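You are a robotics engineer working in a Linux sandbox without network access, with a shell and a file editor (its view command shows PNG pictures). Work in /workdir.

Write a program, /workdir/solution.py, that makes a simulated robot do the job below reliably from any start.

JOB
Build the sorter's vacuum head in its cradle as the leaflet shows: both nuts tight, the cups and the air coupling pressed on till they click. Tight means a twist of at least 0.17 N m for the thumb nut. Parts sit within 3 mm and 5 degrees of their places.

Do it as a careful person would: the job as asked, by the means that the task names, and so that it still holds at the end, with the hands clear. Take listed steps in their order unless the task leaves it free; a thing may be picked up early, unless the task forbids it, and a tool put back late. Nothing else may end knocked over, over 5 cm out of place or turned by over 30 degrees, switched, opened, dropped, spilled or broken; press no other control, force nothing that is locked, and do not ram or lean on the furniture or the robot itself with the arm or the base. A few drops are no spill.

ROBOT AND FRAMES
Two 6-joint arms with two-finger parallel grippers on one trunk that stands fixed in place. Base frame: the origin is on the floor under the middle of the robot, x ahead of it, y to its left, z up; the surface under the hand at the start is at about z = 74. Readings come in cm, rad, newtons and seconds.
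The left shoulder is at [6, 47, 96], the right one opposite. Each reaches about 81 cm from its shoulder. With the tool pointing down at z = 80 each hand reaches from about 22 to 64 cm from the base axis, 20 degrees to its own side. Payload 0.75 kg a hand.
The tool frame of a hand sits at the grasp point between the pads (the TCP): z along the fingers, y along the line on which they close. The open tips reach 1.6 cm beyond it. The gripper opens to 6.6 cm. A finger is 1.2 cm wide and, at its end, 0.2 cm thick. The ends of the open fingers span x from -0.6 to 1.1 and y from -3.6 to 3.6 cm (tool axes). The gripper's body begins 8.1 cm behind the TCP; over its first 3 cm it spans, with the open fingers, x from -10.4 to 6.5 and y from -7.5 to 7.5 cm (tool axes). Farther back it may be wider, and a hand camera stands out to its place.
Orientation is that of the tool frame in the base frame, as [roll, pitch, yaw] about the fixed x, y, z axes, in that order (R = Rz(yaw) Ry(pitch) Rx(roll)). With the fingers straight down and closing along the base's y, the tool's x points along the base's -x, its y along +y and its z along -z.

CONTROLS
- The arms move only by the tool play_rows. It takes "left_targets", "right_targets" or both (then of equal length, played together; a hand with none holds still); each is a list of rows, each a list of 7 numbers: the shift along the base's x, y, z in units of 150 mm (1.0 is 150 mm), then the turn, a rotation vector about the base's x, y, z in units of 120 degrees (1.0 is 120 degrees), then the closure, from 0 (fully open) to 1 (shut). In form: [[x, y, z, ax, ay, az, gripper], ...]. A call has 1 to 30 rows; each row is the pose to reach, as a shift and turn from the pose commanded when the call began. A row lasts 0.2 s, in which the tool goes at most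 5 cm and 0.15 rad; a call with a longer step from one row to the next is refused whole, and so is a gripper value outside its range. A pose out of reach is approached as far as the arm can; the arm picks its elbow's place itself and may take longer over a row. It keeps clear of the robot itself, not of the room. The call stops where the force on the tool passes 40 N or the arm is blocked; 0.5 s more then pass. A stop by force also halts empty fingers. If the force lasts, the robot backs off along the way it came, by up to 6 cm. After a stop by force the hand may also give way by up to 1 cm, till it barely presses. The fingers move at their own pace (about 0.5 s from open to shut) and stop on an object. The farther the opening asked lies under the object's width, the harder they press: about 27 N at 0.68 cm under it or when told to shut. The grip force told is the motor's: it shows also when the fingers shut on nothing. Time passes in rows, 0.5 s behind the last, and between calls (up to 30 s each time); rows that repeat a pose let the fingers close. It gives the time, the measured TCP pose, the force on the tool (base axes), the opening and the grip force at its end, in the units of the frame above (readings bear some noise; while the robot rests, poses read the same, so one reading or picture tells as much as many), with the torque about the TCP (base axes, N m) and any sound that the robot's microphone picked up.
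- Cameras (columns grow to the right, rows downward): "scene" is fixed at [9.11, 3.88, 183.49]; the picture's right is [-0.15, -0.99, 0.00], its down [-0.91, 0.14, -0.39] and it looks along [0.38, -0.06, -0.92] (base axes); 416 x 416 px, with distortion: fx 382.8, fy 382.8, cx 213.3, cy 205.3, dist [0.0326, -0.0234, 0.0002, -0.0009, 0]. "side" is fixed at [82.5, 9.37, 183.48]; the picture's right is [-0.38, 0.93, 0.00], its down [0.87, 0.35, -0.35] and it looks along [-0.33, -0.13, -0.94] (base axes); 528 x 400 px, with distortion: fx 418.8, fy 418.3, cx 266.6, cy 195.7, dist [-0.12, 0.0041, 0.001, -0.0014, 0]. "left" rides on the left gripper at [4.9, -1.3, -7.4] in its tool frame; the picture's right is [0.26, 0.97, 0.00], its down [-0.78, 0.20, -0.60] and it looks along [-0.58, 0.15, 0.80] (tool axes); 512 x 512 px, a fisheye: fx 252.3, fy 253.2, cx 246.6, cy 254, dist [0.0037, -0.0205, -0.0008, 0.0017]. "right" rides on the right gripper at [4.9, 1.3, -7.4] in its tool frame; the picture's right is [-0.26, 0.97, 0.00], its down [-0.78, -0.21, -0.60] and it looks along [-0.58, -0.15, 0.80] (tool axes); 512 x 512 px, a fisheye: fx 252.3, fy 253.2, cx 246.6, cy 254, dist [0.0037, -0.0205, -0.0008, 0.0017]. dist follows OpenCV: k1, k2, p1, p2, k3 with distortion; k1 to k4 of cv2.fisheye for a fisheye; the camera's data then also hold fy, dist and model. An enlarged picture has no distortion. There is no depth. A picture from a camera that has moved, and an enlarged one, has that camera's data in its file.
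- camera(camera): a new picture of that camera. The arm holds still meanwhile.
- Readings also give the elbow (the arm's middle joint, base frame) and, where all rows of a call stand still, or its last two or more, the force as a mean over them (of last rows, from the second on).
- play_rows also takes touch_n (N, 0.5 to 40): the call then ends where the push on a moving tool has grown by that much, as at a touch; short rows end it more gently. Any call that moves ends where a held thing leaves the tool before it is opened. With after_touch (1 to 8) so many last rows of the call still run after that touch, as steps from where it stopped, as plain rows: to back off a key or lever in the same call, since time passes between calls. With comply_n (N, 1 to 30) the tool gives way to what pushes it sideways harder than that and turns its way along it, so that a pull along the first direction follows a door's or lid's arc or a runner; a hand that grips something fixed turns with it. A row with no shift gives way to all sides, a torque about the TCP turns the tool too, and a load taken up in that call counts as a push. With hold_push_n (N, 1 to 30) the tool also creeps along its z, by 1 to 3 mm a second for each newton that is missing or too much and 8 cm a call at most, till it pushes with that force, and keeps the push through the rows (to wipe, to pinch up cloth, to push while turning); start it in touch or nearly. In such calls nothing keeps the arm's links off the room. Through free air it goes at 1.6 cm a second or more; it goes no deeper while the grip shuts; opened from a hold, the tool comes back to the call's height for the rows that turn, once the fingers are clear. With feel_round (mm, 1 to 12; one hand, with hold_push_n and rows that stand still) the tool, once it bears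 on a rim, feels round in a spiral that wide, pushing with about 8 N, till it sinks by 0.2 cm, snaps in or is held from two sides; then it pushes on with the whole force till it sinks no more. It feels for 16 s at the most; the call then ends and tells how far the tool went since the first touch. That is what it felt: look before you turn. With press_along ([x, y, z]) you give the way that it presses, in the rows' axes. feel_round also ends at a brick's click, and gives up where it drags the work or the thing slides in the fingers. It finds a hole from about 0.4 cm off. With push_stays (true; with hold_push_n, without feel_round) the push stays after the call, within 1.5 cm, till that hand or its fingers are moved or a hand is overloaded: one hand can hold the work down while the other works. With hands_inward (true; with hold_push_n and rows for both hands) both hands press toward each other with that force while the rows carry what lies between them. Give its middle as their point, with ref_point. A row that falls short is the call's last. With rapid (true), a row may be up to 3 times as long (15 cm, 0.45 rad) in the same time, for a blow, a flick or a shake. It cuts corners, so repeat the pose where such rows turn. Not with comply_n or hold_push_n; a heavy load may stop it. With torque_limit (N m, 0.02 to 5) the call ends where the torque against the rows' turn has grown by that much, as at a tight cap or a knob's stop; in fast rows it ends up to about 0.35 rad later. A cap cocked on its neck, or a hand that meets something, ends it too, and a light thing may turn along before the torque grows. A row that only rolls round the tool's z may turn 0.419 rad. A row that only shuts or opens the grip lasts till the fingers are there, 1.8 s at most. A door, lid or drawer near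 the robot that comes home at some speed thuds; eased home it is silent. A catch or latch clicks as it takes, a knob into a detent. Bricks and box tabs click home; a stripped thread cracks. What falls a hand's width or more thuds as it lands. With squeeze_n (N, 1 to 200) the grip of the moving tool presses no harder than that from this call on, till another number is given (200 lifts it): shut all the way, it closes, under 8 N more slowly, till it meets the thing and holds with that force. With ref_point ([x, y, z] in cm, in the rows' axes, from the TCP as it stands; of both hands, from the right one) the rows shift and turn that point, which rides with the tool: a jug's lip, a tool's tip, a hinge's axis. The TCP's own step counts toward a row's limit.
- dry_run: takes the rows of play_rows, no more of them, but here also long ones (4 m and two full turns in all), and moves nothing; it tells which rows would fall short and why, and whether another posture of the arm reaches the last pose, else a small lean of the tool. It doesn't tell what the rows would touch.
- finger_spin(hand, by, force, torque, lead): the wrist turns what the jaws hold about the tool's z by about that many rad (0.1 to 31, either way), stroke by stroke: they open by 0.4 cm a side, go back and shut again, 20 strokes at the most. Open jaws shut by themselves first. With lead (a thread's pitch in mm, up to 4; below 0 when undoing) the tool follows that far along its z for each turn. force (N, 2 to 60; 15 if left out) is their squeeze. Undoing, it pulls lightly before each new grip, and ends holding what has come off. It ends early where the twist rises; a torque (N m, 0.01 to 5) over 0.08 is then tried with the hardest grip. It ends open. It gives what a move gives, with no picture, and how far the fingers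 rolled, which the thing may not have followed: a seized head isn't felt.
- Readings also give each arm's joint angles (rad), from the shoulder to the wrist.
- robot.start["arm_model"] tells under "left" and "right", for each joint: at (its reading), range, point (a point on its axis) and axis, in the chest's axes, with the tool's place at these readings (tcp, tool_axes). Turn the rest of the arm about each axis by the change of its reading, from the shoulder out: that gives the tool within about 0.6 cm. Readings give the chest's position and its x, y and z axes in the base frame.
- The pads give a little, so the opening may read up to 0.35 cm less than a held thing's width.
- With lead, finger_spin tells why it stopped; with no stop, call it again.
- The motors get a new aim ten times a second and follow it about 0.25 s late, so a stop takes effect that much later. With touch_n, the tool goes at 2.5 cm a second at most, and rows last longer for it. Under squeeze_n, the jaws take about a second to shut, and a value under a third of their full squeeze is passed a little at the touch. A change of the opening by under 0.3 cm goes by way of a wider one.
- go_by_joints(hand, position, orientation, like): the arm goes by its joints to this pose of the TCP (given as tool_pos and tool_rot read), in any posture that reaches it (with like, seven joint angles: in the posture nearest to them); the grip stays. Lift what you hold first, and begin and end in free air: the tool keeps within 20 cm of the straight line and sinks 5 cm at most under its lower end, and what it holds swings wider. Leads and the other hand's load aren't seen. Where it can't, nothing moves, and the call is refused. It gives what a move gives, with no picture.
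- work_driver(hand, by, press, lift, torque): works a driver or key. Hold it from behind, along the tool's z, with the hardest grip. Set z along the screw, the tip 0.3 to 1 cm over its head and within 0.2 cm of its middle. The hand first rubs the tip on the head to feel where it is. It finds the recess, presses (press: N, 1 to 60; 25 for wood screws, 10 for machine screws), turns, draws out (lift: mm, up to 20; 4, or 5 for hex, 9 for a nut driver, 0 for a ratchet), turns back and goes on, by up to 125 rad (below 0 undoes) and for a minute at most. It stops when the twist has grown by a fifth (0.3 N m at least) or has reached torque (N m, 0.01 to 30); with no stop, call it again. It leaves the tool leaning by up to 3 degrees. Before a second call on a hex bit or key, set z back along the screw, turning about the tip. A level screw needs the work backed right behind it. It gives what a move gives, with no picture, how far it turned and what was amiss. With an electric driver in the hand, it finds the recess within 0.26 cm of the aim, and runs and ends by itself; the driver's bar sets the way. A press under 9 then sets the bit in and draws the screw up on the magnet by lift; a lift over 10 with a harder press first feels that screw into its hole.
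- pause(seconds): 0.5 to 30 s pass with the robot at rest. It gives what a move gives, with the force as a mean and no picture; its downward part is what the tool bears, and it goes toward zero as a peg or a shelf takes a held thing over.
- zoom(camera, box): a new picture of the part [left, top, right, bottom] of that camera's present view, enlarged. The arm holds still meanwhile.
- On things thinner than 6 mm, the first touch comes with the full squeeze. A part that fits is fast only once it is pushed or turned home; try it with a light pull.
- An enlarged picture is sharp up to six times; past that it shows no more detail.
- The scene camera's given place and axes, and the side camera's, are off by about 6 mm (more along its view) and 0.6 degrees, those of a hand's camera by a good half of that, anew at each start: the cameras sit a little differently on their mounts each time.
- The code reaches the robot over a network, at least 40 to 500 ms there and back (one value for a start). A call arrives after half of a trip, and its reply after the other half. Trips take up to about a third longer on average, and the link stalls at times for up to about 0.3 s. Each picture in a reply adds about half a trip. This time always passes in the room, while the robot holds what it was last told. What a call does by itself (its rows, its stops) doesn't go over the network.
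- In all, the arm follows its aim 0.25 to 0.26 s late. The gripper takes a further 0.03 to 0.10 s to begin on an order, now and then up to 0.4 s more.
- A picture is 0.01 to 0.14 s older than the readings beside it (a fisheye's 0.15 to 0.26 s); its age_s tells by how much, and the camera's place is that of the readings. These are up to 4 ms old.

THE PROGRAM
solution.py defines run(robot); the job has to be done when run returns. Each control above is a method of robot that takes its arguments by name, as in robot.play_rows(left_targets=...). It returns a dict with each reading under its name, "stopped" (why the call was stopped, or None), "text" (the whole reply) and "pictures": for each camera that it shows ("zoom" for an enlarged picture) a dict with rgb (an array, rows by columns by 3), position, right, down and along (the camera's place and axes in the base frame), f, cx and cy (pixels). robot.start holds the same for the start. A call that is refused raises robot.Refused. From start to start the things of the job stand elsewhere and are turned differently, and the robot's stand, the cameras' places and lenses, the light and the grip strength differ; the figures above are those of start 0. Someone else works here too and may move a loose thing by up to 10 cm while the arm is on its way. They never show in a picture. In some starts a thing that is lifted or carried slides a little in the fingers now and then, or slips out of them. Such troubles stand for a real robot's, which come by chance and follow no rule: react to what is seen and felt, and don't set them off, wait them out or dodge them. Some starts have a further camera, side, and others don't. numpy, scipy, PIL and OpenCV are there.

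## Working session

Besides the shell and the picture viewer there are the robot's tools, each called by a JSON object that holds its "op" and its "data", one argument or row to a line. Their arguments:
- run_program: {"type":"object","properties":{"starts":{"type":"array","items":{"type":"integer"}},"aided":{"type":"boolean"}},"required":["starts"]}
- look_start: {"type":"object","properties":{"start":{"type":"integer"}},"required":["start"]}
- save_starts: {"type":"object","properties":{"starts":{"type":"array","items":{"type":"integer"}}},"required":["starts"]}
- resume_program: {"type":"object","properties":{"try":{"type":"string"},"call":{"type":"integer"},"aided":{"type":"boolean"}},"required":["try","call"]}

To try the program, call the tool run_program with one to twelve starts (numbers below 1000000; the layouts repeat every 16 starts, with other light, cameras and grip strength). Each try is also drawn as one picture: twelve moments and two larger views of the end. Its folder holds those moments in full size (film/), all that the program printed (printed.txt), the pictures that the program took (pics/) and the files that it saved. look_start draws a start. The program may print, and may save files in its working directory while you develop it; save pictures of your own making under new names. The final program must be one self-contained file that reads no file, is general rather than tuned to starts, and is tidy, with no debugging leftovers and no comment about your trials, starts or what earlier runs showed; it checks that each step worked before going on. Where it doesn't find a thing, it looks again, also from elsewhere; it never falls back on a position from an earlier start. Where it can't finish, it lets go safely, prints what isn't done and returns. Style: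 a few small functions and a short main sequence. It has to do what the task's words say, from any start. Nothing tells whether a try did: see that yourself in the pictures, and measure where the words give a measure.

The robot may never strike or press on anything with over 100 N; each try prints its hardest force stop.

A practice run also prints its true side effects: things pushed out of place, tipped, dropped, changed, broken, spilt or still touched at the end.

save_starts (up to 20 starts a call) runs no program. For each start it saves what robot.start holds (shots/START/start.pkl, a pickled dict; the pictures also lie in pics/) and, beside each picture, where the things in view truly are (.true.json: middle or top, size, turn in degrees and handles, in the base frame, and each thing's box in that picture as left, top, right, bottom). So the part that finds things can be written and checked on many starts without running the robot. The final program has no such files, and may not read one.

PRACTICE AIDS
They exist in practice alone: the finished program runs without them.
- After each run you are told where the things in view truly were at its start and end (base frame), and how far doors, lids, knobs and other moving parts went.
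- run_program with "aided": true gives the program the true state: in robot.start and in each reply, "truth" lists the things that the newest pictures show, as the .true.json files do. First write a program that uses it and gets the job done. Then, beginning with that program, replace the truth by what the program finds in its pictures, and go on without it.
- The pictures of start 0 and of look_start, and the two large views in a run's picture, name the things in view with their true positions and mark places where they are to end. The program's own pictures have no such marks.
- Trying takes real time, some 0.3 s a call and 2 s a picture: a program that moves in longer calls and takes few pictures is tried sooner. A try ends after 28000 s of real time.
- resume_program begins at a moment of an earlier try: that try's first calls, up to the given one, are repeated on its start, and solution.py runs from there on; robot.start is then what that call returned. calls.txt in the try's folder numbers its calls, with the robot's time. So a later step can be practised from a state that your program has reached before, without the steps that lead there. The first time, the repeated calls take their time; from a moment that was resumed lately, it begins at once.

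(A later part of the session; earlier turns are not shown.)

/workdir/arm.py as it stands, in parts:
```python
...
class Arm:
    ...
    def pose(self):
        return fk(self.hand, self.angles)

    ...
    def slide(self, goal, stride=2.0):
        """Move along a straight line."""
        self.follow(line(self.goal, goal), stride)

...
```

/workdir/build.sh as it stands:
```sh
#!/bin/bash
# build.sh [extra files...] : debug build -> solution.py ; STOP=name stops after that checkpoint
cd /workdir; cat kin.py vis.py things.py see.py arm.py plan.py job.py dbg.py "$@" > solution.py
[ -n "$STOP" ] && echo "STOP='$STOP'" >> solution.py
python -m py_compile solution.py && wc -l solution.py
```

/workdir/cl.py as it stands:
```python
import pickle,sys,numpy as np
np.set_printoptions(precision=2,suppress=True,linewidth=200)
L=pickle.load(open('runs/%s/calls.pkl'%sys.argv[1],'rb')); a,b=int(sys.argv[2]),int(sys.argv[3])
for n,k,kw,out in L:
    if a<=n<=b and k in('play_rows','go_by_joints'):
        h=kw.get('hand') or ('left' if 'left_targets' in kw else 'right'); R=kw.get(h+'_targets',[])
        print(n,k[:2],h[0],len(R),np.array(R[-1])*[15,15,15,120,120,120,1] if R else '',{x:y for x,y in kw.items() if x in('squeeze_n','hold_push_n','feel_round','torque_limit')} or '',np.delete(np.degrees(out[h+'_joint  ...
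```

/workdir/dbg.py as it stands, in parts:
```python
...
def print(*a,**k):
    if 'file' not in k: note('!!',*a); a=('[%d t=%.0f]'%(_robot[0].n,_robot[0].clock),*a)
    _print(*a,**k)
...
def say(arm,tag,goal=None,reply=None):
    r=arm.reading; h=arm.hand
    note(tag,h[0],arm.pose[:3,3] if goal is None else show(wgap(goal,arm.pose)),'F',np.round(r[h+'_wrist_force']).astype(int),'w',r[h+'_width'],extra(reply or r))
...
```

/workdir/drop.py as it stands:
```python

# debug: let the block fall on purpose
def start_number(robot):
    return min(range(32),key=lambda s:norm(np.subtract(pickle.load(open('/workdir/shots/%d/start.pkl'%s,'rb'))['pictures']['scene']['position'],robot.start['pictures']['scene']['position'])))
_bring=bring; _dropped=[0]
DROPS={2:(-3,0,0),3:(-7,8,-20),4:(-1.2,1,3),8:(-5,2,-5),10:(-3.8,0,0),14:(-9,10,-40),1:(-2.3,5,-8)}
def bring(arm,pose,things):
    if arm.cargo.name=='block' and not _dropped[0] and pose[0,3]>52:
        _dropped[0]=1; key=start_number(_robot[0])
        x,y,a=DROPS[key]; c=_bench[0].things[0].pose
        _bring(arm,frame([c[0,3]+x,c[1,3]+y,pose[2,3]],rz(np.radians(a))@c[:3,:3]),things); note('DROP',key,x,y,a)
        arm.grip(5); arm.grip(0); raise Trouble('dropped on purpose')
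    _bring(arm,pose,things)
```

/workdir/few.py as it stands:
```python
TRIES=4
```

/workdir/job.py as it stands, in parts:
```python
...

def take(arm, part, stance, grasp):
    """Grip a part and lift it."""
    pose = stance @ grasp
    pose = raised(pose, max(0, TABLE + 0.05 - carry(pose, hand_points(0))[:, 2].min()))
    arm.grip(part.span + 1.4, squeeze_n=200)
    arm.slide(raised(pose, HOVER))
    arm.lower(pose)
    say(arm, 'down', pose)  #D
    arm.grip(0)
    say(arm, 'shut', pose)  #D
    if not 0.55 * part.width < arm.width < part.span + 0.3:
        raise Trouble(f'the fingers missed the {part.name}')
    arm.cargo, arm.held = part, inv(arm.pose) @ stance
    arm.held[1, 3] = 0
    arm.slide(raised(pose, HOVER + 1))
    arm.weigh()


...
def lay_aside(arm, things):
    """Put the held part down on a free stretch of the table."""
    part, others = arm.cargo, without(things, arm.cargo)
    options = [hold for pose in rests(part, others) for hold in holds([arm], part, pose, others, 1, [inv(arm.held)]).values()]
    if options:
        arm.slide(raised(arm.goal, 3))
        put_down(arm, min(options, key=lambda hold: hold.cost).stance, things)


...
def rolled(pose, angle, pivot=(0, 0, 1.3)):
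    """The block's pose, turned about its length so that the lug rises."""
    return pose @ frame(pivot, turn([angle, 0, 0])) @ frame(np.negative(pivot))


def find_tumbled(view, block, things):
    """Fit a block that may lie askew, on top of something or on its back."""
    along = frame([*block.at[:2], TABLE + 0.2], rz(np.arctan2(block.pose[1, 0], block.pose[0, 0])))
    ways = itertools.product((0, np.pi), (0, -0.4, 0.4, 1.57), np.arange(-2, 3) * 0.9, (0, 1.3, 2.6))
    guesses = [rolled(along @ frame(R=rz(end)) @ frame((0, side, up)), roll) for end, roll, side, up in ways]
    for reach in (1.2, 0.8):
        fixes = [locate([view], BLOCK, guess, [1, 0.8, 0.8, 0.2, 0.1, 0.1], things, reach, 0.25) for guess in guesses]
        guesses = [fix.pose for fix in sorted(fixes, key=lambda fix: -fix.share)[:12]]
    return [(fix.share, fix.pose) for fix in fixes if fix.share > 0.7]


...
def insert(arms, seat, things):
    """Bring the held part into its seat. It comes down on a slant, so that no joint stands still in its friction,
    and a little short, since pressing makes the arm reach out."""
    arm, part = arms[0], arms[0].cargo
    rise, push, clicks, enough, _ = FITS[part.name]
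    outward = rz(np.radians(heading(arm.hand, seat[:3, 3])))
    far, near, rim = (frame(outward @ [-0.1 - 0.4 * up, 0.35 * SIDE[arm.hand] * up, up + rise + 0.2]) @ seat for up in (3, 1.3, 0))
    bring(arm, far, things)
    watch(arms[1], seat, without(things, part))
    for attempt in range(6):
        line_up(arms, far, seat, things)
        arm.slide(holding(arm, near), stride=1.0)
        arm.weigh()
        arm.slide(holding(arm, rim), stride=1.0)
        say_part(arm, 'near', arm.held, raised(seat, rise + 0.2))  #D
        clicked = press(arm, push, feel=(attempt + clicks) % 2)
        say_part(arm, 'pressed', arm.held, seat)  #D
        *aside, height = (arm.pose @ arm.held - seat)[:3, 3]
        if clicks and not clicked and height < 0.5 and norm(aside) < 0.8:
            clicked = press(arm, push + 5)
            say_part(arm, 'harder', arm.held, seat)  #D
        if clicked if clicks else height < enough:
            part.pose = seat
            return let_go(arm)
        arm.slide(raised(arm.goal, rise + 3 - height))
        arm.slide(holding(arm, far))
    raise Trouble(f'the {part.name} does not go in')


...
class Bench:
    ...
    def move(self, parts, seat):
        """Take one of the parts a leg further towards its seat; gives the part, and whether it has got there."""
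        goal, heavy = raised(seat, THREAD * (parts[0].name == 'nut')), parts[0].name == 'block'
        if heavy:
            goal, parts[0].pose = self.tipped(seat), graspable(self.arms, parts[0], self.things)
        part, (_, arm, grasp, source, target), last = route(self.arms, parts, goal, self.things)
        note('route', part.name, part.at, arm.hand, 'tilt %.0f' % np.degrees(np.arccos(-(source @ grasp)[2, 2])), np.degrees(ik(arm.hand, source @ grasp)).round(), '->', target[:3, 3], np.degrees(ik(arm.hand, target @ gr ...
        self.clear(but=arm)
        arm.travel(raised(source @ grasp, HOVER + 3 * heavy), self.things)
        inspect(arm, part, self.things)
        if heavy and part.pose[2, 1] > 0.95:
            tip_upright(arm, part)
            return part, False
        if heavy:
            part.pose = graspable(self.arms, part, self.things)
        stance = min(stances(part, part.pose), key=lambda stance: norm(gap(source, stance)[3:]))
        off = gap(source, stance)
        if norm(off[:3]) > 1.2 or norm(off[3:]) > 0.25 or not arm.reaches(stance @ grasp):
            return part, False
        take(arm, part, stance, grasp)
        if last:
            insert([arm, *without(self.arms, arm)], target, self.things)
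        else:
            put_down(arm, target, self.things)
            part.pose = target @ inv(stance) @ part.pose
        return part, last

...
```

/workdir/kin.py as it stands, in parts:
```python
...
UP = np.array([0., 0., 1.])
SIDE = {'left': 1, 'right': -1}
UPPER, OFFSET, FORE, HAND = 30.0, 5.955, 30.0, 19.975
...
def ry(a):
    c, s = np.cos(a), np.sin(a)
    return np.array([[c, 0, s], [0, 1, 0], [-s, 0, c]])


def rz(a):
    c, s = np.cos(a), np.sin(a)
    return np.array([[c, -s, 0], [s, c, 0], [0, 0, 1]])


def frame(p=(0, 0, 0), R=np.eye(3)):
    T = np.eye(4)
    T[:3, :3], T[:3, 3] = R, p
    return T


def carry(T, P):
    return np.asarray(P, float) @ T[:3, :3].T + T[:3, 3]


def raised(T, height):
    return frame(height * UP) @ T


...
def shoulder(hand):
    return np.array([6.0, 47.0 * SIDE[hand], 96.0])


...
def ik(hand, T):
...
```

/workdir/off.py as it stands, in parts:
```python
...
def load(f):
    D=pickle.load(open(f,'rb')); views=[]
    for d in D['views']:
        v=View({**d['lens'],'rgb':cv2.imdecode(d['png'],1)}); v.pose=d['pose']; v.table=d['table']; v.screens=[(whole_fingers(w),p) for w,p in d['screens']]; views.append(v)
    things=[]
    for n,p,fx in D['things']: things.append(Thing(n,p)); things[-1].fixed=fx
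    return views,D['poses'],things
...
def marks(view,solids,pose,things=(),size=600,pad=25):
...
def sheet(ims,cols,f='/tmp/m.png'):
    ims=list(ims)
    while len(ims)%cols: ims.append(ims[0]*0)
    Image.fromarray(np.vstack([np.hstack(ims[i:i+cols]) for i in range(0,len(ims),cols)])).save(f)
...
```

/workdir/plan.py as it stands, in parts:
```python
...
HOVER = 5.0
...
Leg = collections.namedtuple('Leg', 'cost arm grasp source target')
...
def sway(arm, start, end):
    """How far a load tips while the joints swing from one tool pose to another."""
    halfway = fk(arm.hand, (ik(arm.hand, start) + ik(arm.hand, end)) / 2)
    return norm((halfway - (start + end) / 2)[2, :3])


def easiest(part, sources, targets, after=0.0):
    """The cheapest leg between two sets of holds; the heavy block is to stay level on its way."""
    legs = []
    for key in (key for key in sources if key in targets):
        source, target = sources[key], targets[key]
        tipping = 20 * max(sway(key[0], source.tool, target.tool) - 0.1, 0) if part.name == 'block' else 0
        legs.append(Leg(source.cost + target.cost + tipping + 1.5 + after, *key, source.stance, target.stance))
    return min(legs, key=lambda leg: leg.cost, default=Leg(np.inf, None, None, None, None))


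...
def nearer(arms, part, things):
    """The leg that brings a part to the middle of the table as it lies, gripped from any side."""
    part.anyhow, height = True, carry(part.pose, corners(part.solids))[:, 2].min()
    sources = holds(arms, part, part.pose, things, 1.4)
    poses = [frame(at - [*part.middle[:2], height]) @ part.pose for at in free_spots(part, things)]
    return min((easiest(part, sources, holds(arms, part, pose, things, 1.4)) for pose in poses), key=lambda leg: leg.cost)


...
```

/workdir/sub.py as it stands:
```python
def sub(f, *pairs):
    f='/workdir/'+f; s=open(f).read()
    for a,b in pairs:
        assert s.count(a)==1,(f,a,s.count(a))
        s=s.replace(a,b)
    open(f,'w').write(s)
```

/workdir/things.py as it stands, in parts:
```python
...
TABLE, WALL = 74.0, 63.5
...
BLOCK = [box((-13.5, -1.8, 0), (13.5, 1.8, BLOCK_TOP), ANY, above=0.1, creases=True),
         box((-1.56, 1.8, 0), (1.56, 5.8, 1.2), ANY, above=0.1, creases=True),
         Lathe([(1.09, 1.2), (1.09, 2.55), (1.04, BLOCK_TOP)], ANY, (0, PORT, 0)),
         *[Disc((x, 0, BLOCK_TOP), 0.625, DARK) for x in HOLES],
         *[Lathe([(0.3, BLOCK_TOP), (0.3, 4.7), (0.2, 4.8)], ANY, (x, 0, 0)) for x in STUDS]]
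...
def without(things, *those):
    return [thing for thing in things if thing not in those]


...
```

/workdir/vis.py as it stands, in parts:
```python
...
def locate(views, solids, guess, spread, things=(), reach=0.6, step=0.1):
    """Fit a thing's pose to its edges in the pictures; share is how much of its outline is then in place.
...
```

View /workdir/runs/039_start10/o0206_inspect.jpg

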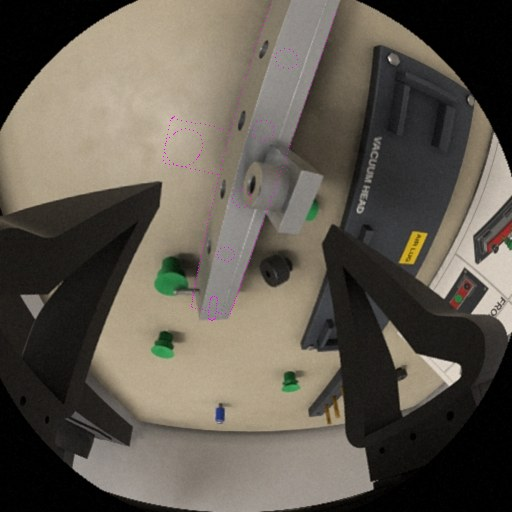

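```bash
cd /workdir && python cl.py 039_start10 146 162; cat off.py
```

```text
146 pl l 3 [ 0.51 -0.31 -0.4  -0.68 -1.1   0.09  0.24]  [28.3 57.4 61.2 56.1 54.2 88.7] [53.12, 6.34, 79.29] [-8.  5.  3.] 5.0 
147 pl l 1 [ 0. -0.  0.  0.  0. -0.  1.]  [28.4 57.5 61.1 56.4 54.2 88.7] [53.12, 6.21, 79.3] [-2.  2.  3.] 3.6 
148 pl l 5 [-0.09 -0.1   8.17 -1.04 -1.36 -0.58  1.  ]  [28.1 56.5 61.8 53.9 57.  92. ] [52.18, 6.98, 79.46] [ 3. -2. -1.] 3.6 stopped in row 5 (left hand): the force on the tool passed its limit a
149 go l 0   [28.1 56.5 61.8 53.6 57.  91.9] [52.2, 7.0, 79.46] [-5.  2. -1.] 3.6 
150 pl l 3 [-0.19  0.04  3.81 -0.3  -0.31 -0.27  1.  ]  [27.9 55.9 62.4 52.8 58.3 94.1] [51.76, 7.46, 79.63] [ 21. -11. -16.] 3.6 
151 pl l 25 [ -10.01   21.88   -3.77   -1.79  -16.81 -117.27    1.  ]  [27.6 55.8 63.1 52.2 58.7 94.2] [51.57, 7.97, 79.26] [-6.  3. -2.] 3.58 stopped in row 3 (left hand): the force on the tool passed its limit a
152 go l 0   [27.6 55.8 63.  51.8 58.7 94.2] [51.59, 8.03, 79.21] [-7.  3. -2.] 3.6 
153 pl l 3 [-0.2   0.05  3.78 -0.28 -0.29 -0.27  1.  ]  [27.5 55.3 63.2 50.7 60.2 96.2] [51.15, 8.38, 79.45] [ 25. -11. -16.] 3.6 
154 pl l 25 [  -9.41   20.89   -3.47   -5.5   -16.57 -117.71    1.  ]  [27.2 55.  64.4 50.8 60.6 94.4] [50.79, 8.85, 79.22] [-7.  4. -0.] 3.6 stopped in row 3 (left hand): the force on the tool passed its limit a
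155 go l 0   [27.2 55.  64.3 50.7 60.3 94.2] [50.92, 8.83, 79.22] [ 2. -1. -4.] 3.6 
156 go l 0   [27.1 55.  64.3 50.5 60.1 93.7] [51.04, 8.92, 79.15] [ 4. -1. -2.] 3.6 
157 pl l 1 [ 0.   0.   0.  -0.   0.   0.   0.3] {'squeeze_n': 200} [27.1 55.  64.3 50.5 60.2 93.7] [51.0, 8.94, 79.16] [-2.  2.  1.] 4.58 
158 pl l 4 [ 0.04 -0.1   6.22 -0.73 -0.96 -0.32  0.3 ]  [27.1 49.9 64.3 48.6 63.8 98.3] [50.91, 8.93, 84.04] [ 2. -1. -5.] 4.6 
159 pl l 1 [ 0.  0.  0.  0.  0. -0.  0.]  [27.1 49.8 64.3 48.6 63.8 98.3] [50.93, 8.9, 84.15] [ 3. -3. -4.] 6.6 
160 pl l 25 [-27.57  42.83  20.11  37.43 -43.29 -67.04   0.  ]  [-16.7 -38.4 122.    3.4  88.3   2.2] [24.21, 51.21, 106.8] [4. 1. 3.] 6.6 
161 pl l 1 [-0.97  0.33 -0.16  1.22  0.19 -0.96  0.  ]  [-17.9 -40.4 123.3   2.7  88.9  -0.3] [23.14, 51.56, 106.65] [3. 1. 2.] 6.6 
162 pl l 23 [ 21.89 -40.85 -19.94  -3.09 -15.99 -57.89   0.  ]  [42.4 27.1 93.8  2.4 36.3 -0.4] [44.39, 11.26, 86.14] [-4.  4.  1.] 6.6 
import pickle, glob, sys, os
src=''.join(open('/workdir/'+f).read() for f in ('kin.py','vis.py','things.py','see.py','arm.py','plan.py','job.py'))
exec('\n'.join(l for l in src.split('\n') if not l.endswith('#D')))
from PIL import Image
np.set_printoptions(precision=2,suppress=True,linewidth=170)
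def show(x): return '[%s | %s]'%(' '.join('%.2f'%v for v in x[:3]),' '.join('%.1f'%v for v in np.degrees(x[3:])))
def wgap(A,B): return np.r_[B[:3,3]-A[:3,3],rotvec(B[:3,:3]@A[:3,:3].T)]
def load(f):
    D=pickle.load(open(f,'rb')); views=[]
    for d in D['views']:
        v=View({**d['lens'],'rgb':cv2.imdecode(d['png'],1)}); v.pose=d['pose']; v.table=d['table']; v.screens=[(whole_fingers(w),p) for w,p in d['screens']]; views.append(v)
    things=[]
    for n,p,fx in D['things']: things.append(Thing(n,p)); things[-1].fixed=fx
    return views,D['poses'],things
def draw(views,items,size=512):
    ims=[]
    for view in views:
        im=view.lens['rgb'].copy(); k0=size/im.shape[1]; im=cv2.resize(im,(size,size))
        for k,(solids,pose) in enumerate(items):
            rows=visible_edges(view,solids,pose,0.1 if view.focal[0]>500 else 0.3,[type('T',(),dict(solids=s,pose=p)) for s,p in items if s is not solids])
            uv=view.pixels(carry(pose,rows[:,:3]))
            for u,v in (uv[view.shows(uv)]+.5)*k0-.5: im[int(round(v)),int(round(u))]=[(255,0,255),(0,255,255),(255,255,0),(255,128,0)][k%4]
        ims.append(im)
    return np.hstack(ims)
def marks(view,solids,pose,things=(),size=600,pad=25):
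    rows=visible_edges(view,solids,pose,0.06 if view.focal[0]>400 else 0.3,things)
    if len(rows)<6: return cv2.resize(view.lens['rgb'],(size,size))
    m=match_edges(view,pose,rows,0.06); e=misfit([m],pose); uv=view.pixels(carry(pose,rows[:,:3]))
    c=(uv.min(0)+uv.max(0))/2; h=np.ptp(uv,axis=0).max()/2+pad; k=size/2/h
    im=cv2.warpAffine(view.lens['rgb'],np.array([[k,0,size/2-k*c[0]],[0,k,size/2-k*c[1]]]),(size,size),flags=cv2.INTER_CUBIC)
    im=np.clip(255*(im/255.)**0.7,0,255).astype(np.uint8)
    for p,err,con,w in zip((uv-c)*k+size/2,e,m.contrast,m.width):
        cv2.circle(im,(int(p[0]),int(p[1])),1,(255,255,255) if abs(err)<max(.6*w,1) and con>5.4 else (255,0,0) if con<=5.4 else (0,80,255),-1)
    return im
def sheet(ims,cols,f='/tmp/m.png'):
    ims=list(ims)
    while len(ims)%cols: ims.append(ims[0]*0)
    Image.fromarray(np.vstack([np.hstack(ims[i:i+cols]) for i in range(0,len(ims),cols)])).save(f)
def cases(tag,name,runs='030'):
    for f in sorted(glob.glob(f'/workdir/runs/{runs}*/log.txt')):
        cur=None
        for l in open(f):
            w=l.split()
            if len(w)<4: continue
            if w[2]=='route': cur=w[3]
            if w[2]==tag and (cur if tag=='line_up' else w[3])==name:
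                import re
                sh=max(float(x) for x in re.findall(r'(-?\d\.\d\d)[LU^]',l)) if tag=='inspect' else float(w[3 if tag=='line_up' else 4])
                yield sh,f[:-7]+'o%04d_%s.pkl'%(int(w[0]),'inspect' if tag=='inspect' else 'measure')
```

```bash
cd /workdir && export OMP_NUM_THREADS=1 && cat > k21.py <<'E'
exec(open('/workdir/off.py').read())
import time
views,poses,things=load('runs/039_start10/o0206_inspect.pkl'); view=views[0]
block=[t for t in things if t.name=='block'][0]; others=without(things,block)
print([(t.name,t.at) for t in things]); print(block.pose)
t=time.time(); r=find_tumbled(view,block,others); print(time.time()-t,[(round(s,2),p[:3,3]) for s,p in r])
best=[]
yaw=np.arctan2(block.pose[1,0],block.pose[0,0])+np.pi
for roll in (0.2,0.4,0.6,0.8,1.0):
  for side in (-1,0,1):
    for pitch in (-0.1,0,0.1):
      g=rolled(frame((44.6,6.5,77.0),rz(yaw)@ry(pitch))@frame((0,side,0)),roll)
      f=locate([view],BLOCK,g,[1,.8,.8,.2,.1,.1],others,1.2,0.25); f=locate([view],BLOCK,f.pose,[1,.8,.8,.2,.1,.1],others,.8,0.25)
      best.append((f.share,roll,side,pitch,f.pose))
best.sort(key=lambda b:-b[0])
for b in best[:6]: print(b[:4],carry(b[4],(0,0,1.3)),np.degrees(Rotation.from_matrix(b[4][:3,:3]).as_euler('xyz')))
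sheet([marks(view,BLOCK,best[0][4],others,700)],1)
E
python k21.py
```

```text
[('cradle', array([56.3 ,  0.35, 74.  ])), ('leaflet', array([69.3 ,  6.63, 74.  ])), ('stand', array([62.25, 33.5 , 75.6 ])), ('rack', array([ 62.55, -31.7 ,  74.  ])), ('keeper', array([62.25, 33.5 , 75.6 ])), ('block', array([44.  ,  6.75, 74.  ])), ('coupling', array([ 41.8, -38.7,  74. ])), ('stem', array([ 62.3, -22.7,  74.4])), ('stem', array([ 62.3, -27.2,  74.4])), ('stem', array([ 62.3, -31.8,  74.4])), ('stem', array([ 62.5, -36.3,  74.4])), ('cup', array([ 52.7, -24.6,  74. ])), ('cup', array([ 35.5, -15.1,  74. ])), ('cup', array([38.2, -3.8, 74. ])), ('cup', array([49.06,  2.81, 74.9 ])), ('nut', array([ 75.2, -27.4,  74. ])), ('nut', array([46.9, -2.5, 74. ]))]
[[ 0.21 -0.98  0.   44.  ]
 [ 0.98  0.21  0.    6.75]
 [ 0.    0.    1.   74.  ]
 [ 0.    0.    0.    1.  ]]
7.82293438911438 []
(np.float64(0.5063613231552163), 1.0, 1, 0) [45.52  5.98 77.79] [  58.59   -1.33 -102.33]
(np.float64(0.5025641025641026), 0.8, 1, 0) [45.54  6.06 77.72] [  58.36   -1.62 -102.36]
(np.float64(0.5), 1.0, 0, 0) [45.52  6.   77.81] [  58.7    -1.3  -102.33]
(np.float64(0.4961636828644501), 0.8, 1, 0.1) [45.52  5.93 77.59] [  57.85   -1.8  -102.38]
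(np.float64(0.49502487562189057), 0.6, 1, 0.1) [45.61  5.58 75.88] [  52.32    1.16 -102.01]
(np.float64(0.4948717948717949), 1.0, 1, -0.1) [45.55  6.14 77.78] [  58.55   -1.75 -102.39]
```

View /tmp/m.png

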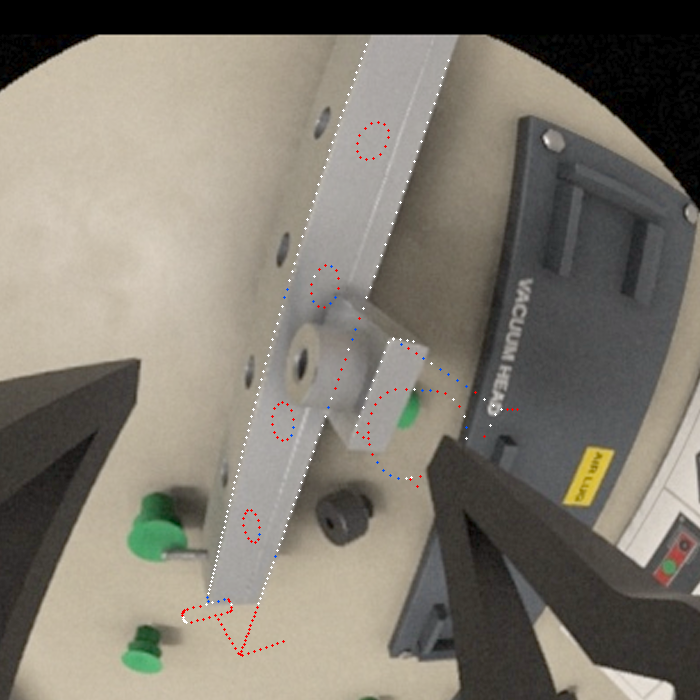

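```bash
cd /workdir && export OMP_NUM_THREADS=1 && cat > k21.py <<'E'
exec(open('/workdir/off.py').read())
import time
views,poses,things=load('runs/039_start10/o0206_inspect.pkl'); view=views[0]
block=[t for t in things if t.name=='block'][0]; others=without(things,block)
best=[]
yaw=np.arctan2(block.pose[1,0],block.pose[0,0])+np.pi
for roll in (0.6,0.9,1.2,1.57):
  for side in (-2,-1,0,1):
   for up in (74.5,75.7,77):
    for al in (-1.5,0,1.5):
      g=rolled(frame((44.6,6.5,up),rz(yaw))@frame((al,side,0)),roll)
      f=locate([view],BLOCK,g,[1,.8,.8,.2,.1,.1],others,1.2,0.25); f=locate([view],BLOCK,f.pose,[1,.8,.8,.2,.1,.1],others,.8,0.25)
      best.append((round(f.share,2),roll,side,up,al,f.pose))
best.sort(key=lambda b:-b[0])
for b in best[:12]: print(b[:5],carry(b[5],(0,0,1.3)),np.degrees(Rotation.from_matrix(b[5][:3,:3]).as_euler('xyz')))
sheet([marks(view,BLOCK,best[0][5],others,700)],1)
E
python k21.py
```

```text
(np.float64(0.84), 0.6, -1, 74.5, 0) [44.39  6.78 75.94] [  75.42   -0.23 -102.19]
(np.float64(0.84), 0.9, -1, 74.5, 0) [44.39  6.78 75.94] [  75.44   -0.22 -102.19]
(np.float64(0.84), 1.2, -1, 74.5, 0) [44.39  6.78 75.94] [  75.45   -0.22 -102.19]
(np.float64(0.84), 1.2, -1, 75.7, -1.5) [44.39  6.79 75.96] [  75.48   -0.19 -102.18]
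(np.float64(0.84), 1.2, -1, 75.7, 0) [44.39  6.78 75.95] [  75.45   -0.22 -102.19]
(np.float64(0.84), 1.2, -1, 77, -1.5) [44.39  6.79 75.97] [  75.5    -0.16 -102.18]
(np.float64(0.84), 1.2, 0, 74.5, 0) [44.39  6.78 75.95] [  75.45   -0.21 -102.18]
(np.float64(0.84), 1.2, 0, 75.7, 0) [44.39  6.78 75.95] [  75.44   -0.22 -102.19]
(np.float64(0.83), 0.9, -1, 75.7, 0) [44.39  6.79 75.95] [  75.46   -0.19 -102.18]
(np.float64(0.73), 1.2, -1, 74.5, 1.5) [44.65  5.01 75.08] [  92.78    1.84 -102.08]
(np.float64(0.69), 1.57, 1, 74.5, 0) [45.03  7.46 77.82] [  92.96    2.15 -102.07]
(np.float64(0.69), 1.57, 1, 74.5, 1.5) [44.66  5.11 75.74] [  93.41    4.9  -101.9 ]
```

View /tmp/m.png

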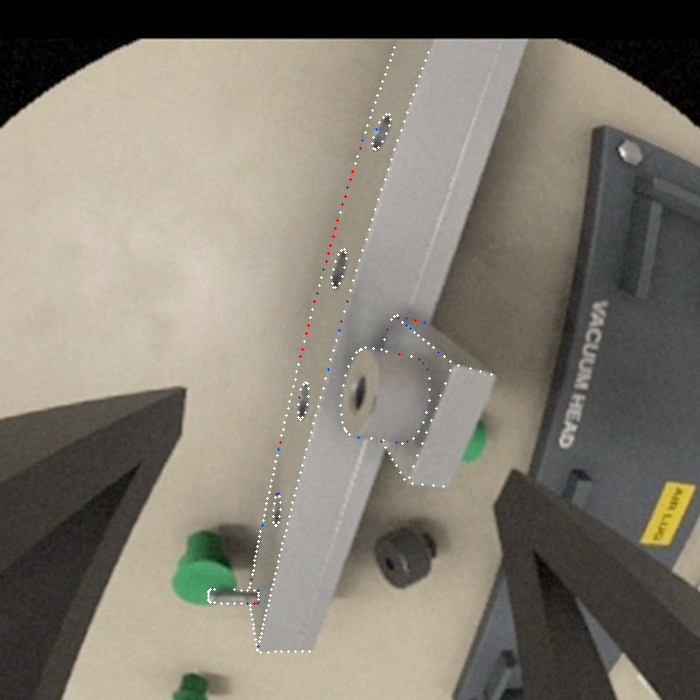

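```bash
cd /workdir && cat sub.py && python - <<'E'
from sub import sub
sub('plan.py',
('''def easiest(part, sources, targets, after=0.0):
    """The cheapest leg between two sets of holds; the heavy block is to stay level on its way."""
    legs = []
    for key in (key for key in sources if key in targets):
        source, target = sources[key], targets[key]
        tipping = 20 * max(sway(key[0], source.tool, target.tool) - 0.1, 0) if part.name == 'block' else 0
        legs.append(Leg(source.cost + target.cost + tipping + 1.5 + after, *key, source.stance, target.stance))
''','''def overreach(arm, pose):
    """How much farther out a hand is than where its shoulder can still raise the block."""
    return max(norm((carry(pose, -HAND / 2 * UP) - shoulder(arm.hand))[:2]) - 54, 0)


def easiest(part, sources, targets, after=0.0):
    """The cheapest leg between two sets of holds; the heavy block is to be lifted near by and to stay level."""
    legs = []
    for arm, index in (key for key in sources if key in targets):
        source, target = sources[arm, index], targets[arm, index]
        cost = source.cost + target.cost + 1.5 + after
        if part.name == 'block':
            cost += 20 * max(sway(arm, source.tool, target.tool) - 0.1, 0) + 0.2 * overreach(arm, source.tool)
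        legs.append(Leg(cost, arm, index, source.stance, target.stance))
'''))
sub('job.py',
('''def take(arm, part, stance, grasp):''','''def lift(arm, height):
    """Raise the held part. A block too far out is first eased over the cradle's fences by the elbow, and drawn nearer."""
    start, excess, q = arm.goal, overreach(arm, arm.goal), ik(arm.hand, arm.goal)
    if arm.cargo.name == 'block' and excess:
        level = TABLE + 4.8 - start[2, 3]
        for outward, up in ((-3 * np.cos(q[1] + q[2]), 3), (-0.5, level), (-1 - excess, level)):
            arm.slide(frame(rz(q[0]) @ [outward, -1.5 * SIDE[arm.hand], up]) @ start, stride=1.0)
            say(arm, 'haul', arm.goal)  #D
    arm.slide(raised(arm.goal, height))


def take(arm, part, stance, grasp):'''),
('''    arm.slide(raised(pose, HOVER + 1))
''','''    lift(arm, HOVER + 1)
'''),
('''        arm.slide(raised(arm.goal, 3))
        put_down''','''        lift(arm, 3)
        put_down'''),
('''        arm.slide(raised(arm.goal, rise + 3 - height))
''','''        lift(arm, rise + 3 - height)
'''),
('(0, -0.4, 0.4, 1.57)','(0, -0.4, 0.5, 1.1, 1.57)'),
('part.pose[2, 1] > 0.95','part.pose[2, 1] > 0.75'))
E
STOP=block ./build.sh drop.py few.py
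```

```text
def sub(f, *pairs):
    f='/workdir/'+f; s=open(f).read()
    for a,b in pairs:
        assert s.count(a)==1,(f,a,s.count(a))
        s=s.replace(a,b)
    open(f,'w').write(s)
1612 solution.py
```

{"op": "run_program", "data": {
  "starts": [1,4,10,2]
}}

```text
start 1: the program ran to its end; ended at 279 s after 132 calls; force stops 0; side effects: none; picture: runs/040_start1/film.png
truly, at the start (base frame, cm): manifold block middle [38.5, 10.1, 76.4], turned -155.0 degrees; brass stem middle [63.0, -23.0, 77.3], turned -90.0 degrees; brass stem middle [63.0, -27.5, 77.3], turned -90.0 degrees; brass stem middle [63.0, -32.0, 77.3], turned -90.0 degrees; brass stem middle [63.0, -36.5, 77.3], turned -90.0 degrees; keeper plate middle [63.0, 33.0, 75.8], turned -90.0 degrees; suction cup middle [67.9, -15.8, 75.3], turned -117.0 degrees; suction cup middle [48.8, -10.1, 75.3], turned -94.0 degrees; suction cup middle [60.0, -47.9, 75.3], turned -33.0 degrees; suction cup middle [72.5, -28.1, 75.3], turned -12.0 degrees; thumb nut middle [41.8, -21.5, 75.1], turned -39.0 degrees; thumb nut middle [42.4, -10.4, 75.1], turned -20.0 degrees; air coupling middle [31.7, -29.0, 76.1], turned 118.0 degrees
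truly, at the end (base frame, cm): manifold block middle [59.0, -0.1, 77.6], turned -90.0 degrees; brass stem middle [63.0, -23.0, 77.3], turned -90.0 degrees; brass stem middle [63.0, -27.5, 77.3], turned -90.0 degrees; brass stem middle [63.0, -32.0, 77.3], turned -90.0 degrees; brass stem middle [63.0, -36.5, 77.3], turned -90.0 degrees; keeper plate middle [63.0, 33.0, 75.8], turned -90.0 degrees; suction cup middle [67.9, -15.8, 75.3], turned -117.0 degrees; suction cup middle [48.8, -10.1, 75.3], turned -94.0 degrees; suction cup middle [60.0, -47.9, 75.3], turned -33.0 degrees; suction cup middle [72.5, -28.1, 75.3], turned -12.0 degrees; thumb nut middle [41.8, -21.5, 75.1], turned -39.0 degrees; thumb nut middle [42.4, -10.4, 75.1], turned -20.0 degrees; air coupling middle [31.7, -29.0, 76.1], turned 118.0 degrees
[55 t=117] the block slipped out of the fingers; trying again

start 4: the program ran to its end; ended at 250 s after 132 calls; force stops 0; side effects: none; picture: runs/040_start4/film.png
truly, at the start (base frame, cm): manifold block middle [44.0, 20.1, 76.4], turned -160.0 degrees; brass stem middle [63.0, -23.0, 77.3], turned -90.0 degrees; brass stem middle [63.0, -27.5, 77.3], turned -90.0 degrees; brass stem middle [63.0, -32.0, 77.3], turned -90.0 degrees; brass stem middle [63.0, -36.5, 77.3], turned -90.0 degrees; keeper plate middle [63.0, 33.0, 75.8], turned -90.0 degrees; suction cup middle [46.5, -1.4, 75.3], turned -42.0 degrees; suction cup middle [51.8, -7.1, 75.3], turned 40.0 degrees; suction cup middle [44.5, -40.3, 75.3], turned 83.0 degrees; suction cup middle [42.0, -12.6, 75.3], turned -170.0 degrees; thumb nut middle [51.8, -35.8, 75.1], turned 129.0 degrees; thumb nut middle [37.7, -28.7, 75.1], turned -159.0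 degrees; air coupling middle [56.0, -30.8, 76.1], turned 78.0 degrees
truly, at the end (base frame, cm): manifold block middle [59.0, 0.0, 77.6], turned -90.0 degrees; brass stem middle [63.0, -23.0, 77.3], turned -90.0 degrees; brass stem middle [63.0, -27.5, 77.3], turned -90.0 degrees; brass stem middle [63.0, -32.0, 77.3], turned -90.0 degrees; brass stem middle [63.0, -36.5, 77.3], turned -90.0 degrees; keeper plate middle [63.0, 33.0, 75.8], turned -90.0 degrees; suction cup middle [46.1, -1.2, 75.3], turned -37.0 degrees; suction cup middle [47.5, -4.5, 75.1], turned 83.0 degrees; suction cup middle [44.5, -40.3, 75.3], turned 83.0 degrees; suction cup middle [42.0, -12.6, 75.3], turned -170.0 degrees; thumb nut middle [51.8, -35.8, 75.1], turned 129.0 degrees; thumb nut middle [37.7, -28.7, 75.1], turned -159.0 degrees; air coupling middle [56.0, -30.8, 76.1], turned 78.0 degrees
[57 t=103] dropped on purpose; trying again

start 10: the program ran to its end; ended at 308 s after 169 calls; force stops 0; side effects: none; picture: runs/040_start10/film.png
truly, at the start (base frame, cm): manifold block middle [43.7, 28.2, 76.4], turned -86.0 degrees; brass stem middle [63.0, -23.0, 77.3], turned -90.0 degrees; brass stem middle [63.0, -27.5, 77.3], turned -90.0 degrees; brass stem middle [63.0, -32.0, 77.3], turned -90.0 degrees; brass stem middle [63.0, -36.5, 77.3], turned -90.0 degrees; keeper plate middle [63.0, 33.0, 75.8], turned -90.0 degrees; suction cup middle [36.2, -15.4, 75.3], turned 95.0 degrees; suction cup middle [50.7, 2.2, 75.3], turned 87.0 degrees; suction cup middle [40.6, -4.5, 75.3], turned 146.0 degrees; suction cup middle [53.3, -24.9, 75.3], turned -172.0 degrees; thumb nut middle [46.8, -2.7, 75.1], turned -95.0 degrees; thumb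 nut middle [75.8, -27.8, 75.1], turned -164.0 degrees; air coupling middle [42.5, -39.0, 76.1], turned 16.0 degrees; leaflet middle [77.6, 6.1, 87.3], turned -92.0 degrees
truly, at the end (base frame, cm): manifold block middle [55.0, -1.1, 78.7], turned -102.0 degrees; brass stem middle [63.0, -23.0, 77.3], turned -90.0 degrees; brass stem middle [63.0, -27.5, 77.3], turned -90.0 degrees; brass stem middle [63.0, -32.0, 77.3], turned -90.0 degrees; brass stem middle [63.0, -36.5, 77.3], turned -90.0 degrees; keeper plate middle [63.0, 33.0, 75.8], turned -90.0 degrees; suction cup middle [36.2, -15.4, 75.3], turned 95.0 degrees; suction cup middle [50.7, 2.1, 75.4], turned 84.0 degrees; suction cup middle [40.6, -4.5, 75.3], turned 146.0 degrees; suction cup middle [53.3, -24.9, 75.3], turned -172.0 degrees; thumb nut middle [46.8, -2.7, 75.1], turned -95.0 degrees; thumb nut middle [75.8, -27.8, 75.1], turned -164.0 degrees; air coupling middle [42.5, -39.0, 76.1], turned 16.0 degrees
[58 t=95] dropped on purpose; trying again
[91 t=141] no way to take the block to its place; trying again
[120 t=194] no way to take the block to its place; trying again
[167 t=290] The vacuum head is not finished: no way to take the block to its place.

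start 2: the program ran to its end; ended at 394 s after 226 calls; force stops 0; side effects: none; picture: runs/040_start2/film.png
truly, at the start (base frame, cm): manifold block middle [47.0, 9.8, 76.4], turned -110.0 degrees; brass stem middle [63.0, -23.0, 77.3], turned -90.0 degrees; brass stem middle [63.0, -27.5, 77.3], turned -90.0 degrees; brass stem middle [63.0, -32.0, 77.3], turned -90.0 degrees; brass stem middle [63.0, -36.5, 77.3], turned -90.0 degrees; keeper plate middle [63.0, 33.0, 75.8], turned -90.0 degrees; suction cup middle [38.0, -9.0, 75.3], turned -85.0 degrees; suction cup middle [44.8, -44.4, 75.3], turned -17.0 degrees; suction cup middle [38.9, -26.4, 75.3], turned 99.0 degrees; suction cup middle [42.4, -18.0, 75.3], turned 173.0 degrees; thumb nut middle [55.3, -45.4, 75.1], turned 47.0 degrees; thumb nut middle [56.3, -19.9, 75.1], turned -180.0 degrees; air coupling middle [56.2, -25.2, 76.1], turned 108.0 degrees
truly, at the end (base frame, cm): manifold block middle [58.9, 0.0, 77.6], turned -90.0 degrees; brass stem middle [63.0, -23.0, 77.3], turned -90.0 degrees; brass stem middle [63.0, -27.5, 77.3], turned -90.0 degrees; brass stem middle [63.0, -32.0, 77.3], turned -90.0 degrees; brass stem middle [63.0, -36.5, 77.3], turned -90.0 degrees; keeper plate middle [63.0, 33.0, 75.8], turned -90.0 degrees; suction cup middle [38.0, -9.0, 75.3], turned -85.0 degrees; suction cup middle [44.8, -44.4, 75.3], turned -17.0 degrees; suction cup middle [38.9, -26.4, 75.3], turned 99.0 degrees; suction cup middle [42.4, -18.0, 75.3], turned 173.0 degrees; thumb nut middle [55.3, -45.4, 75.1], turned 47.0 degrees; thumb nut middle [56.3, -19.9, 75.1], turned -180.0 degrees; air coupling middle [56.2, -25.2, 76.1], turned 108.0 degrees
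[57 t=92] dropped on purpose; trying again
[106 t=185] the fingers missed the block; trying again
[136 t=220] no way to take the block to its place; trying again
```

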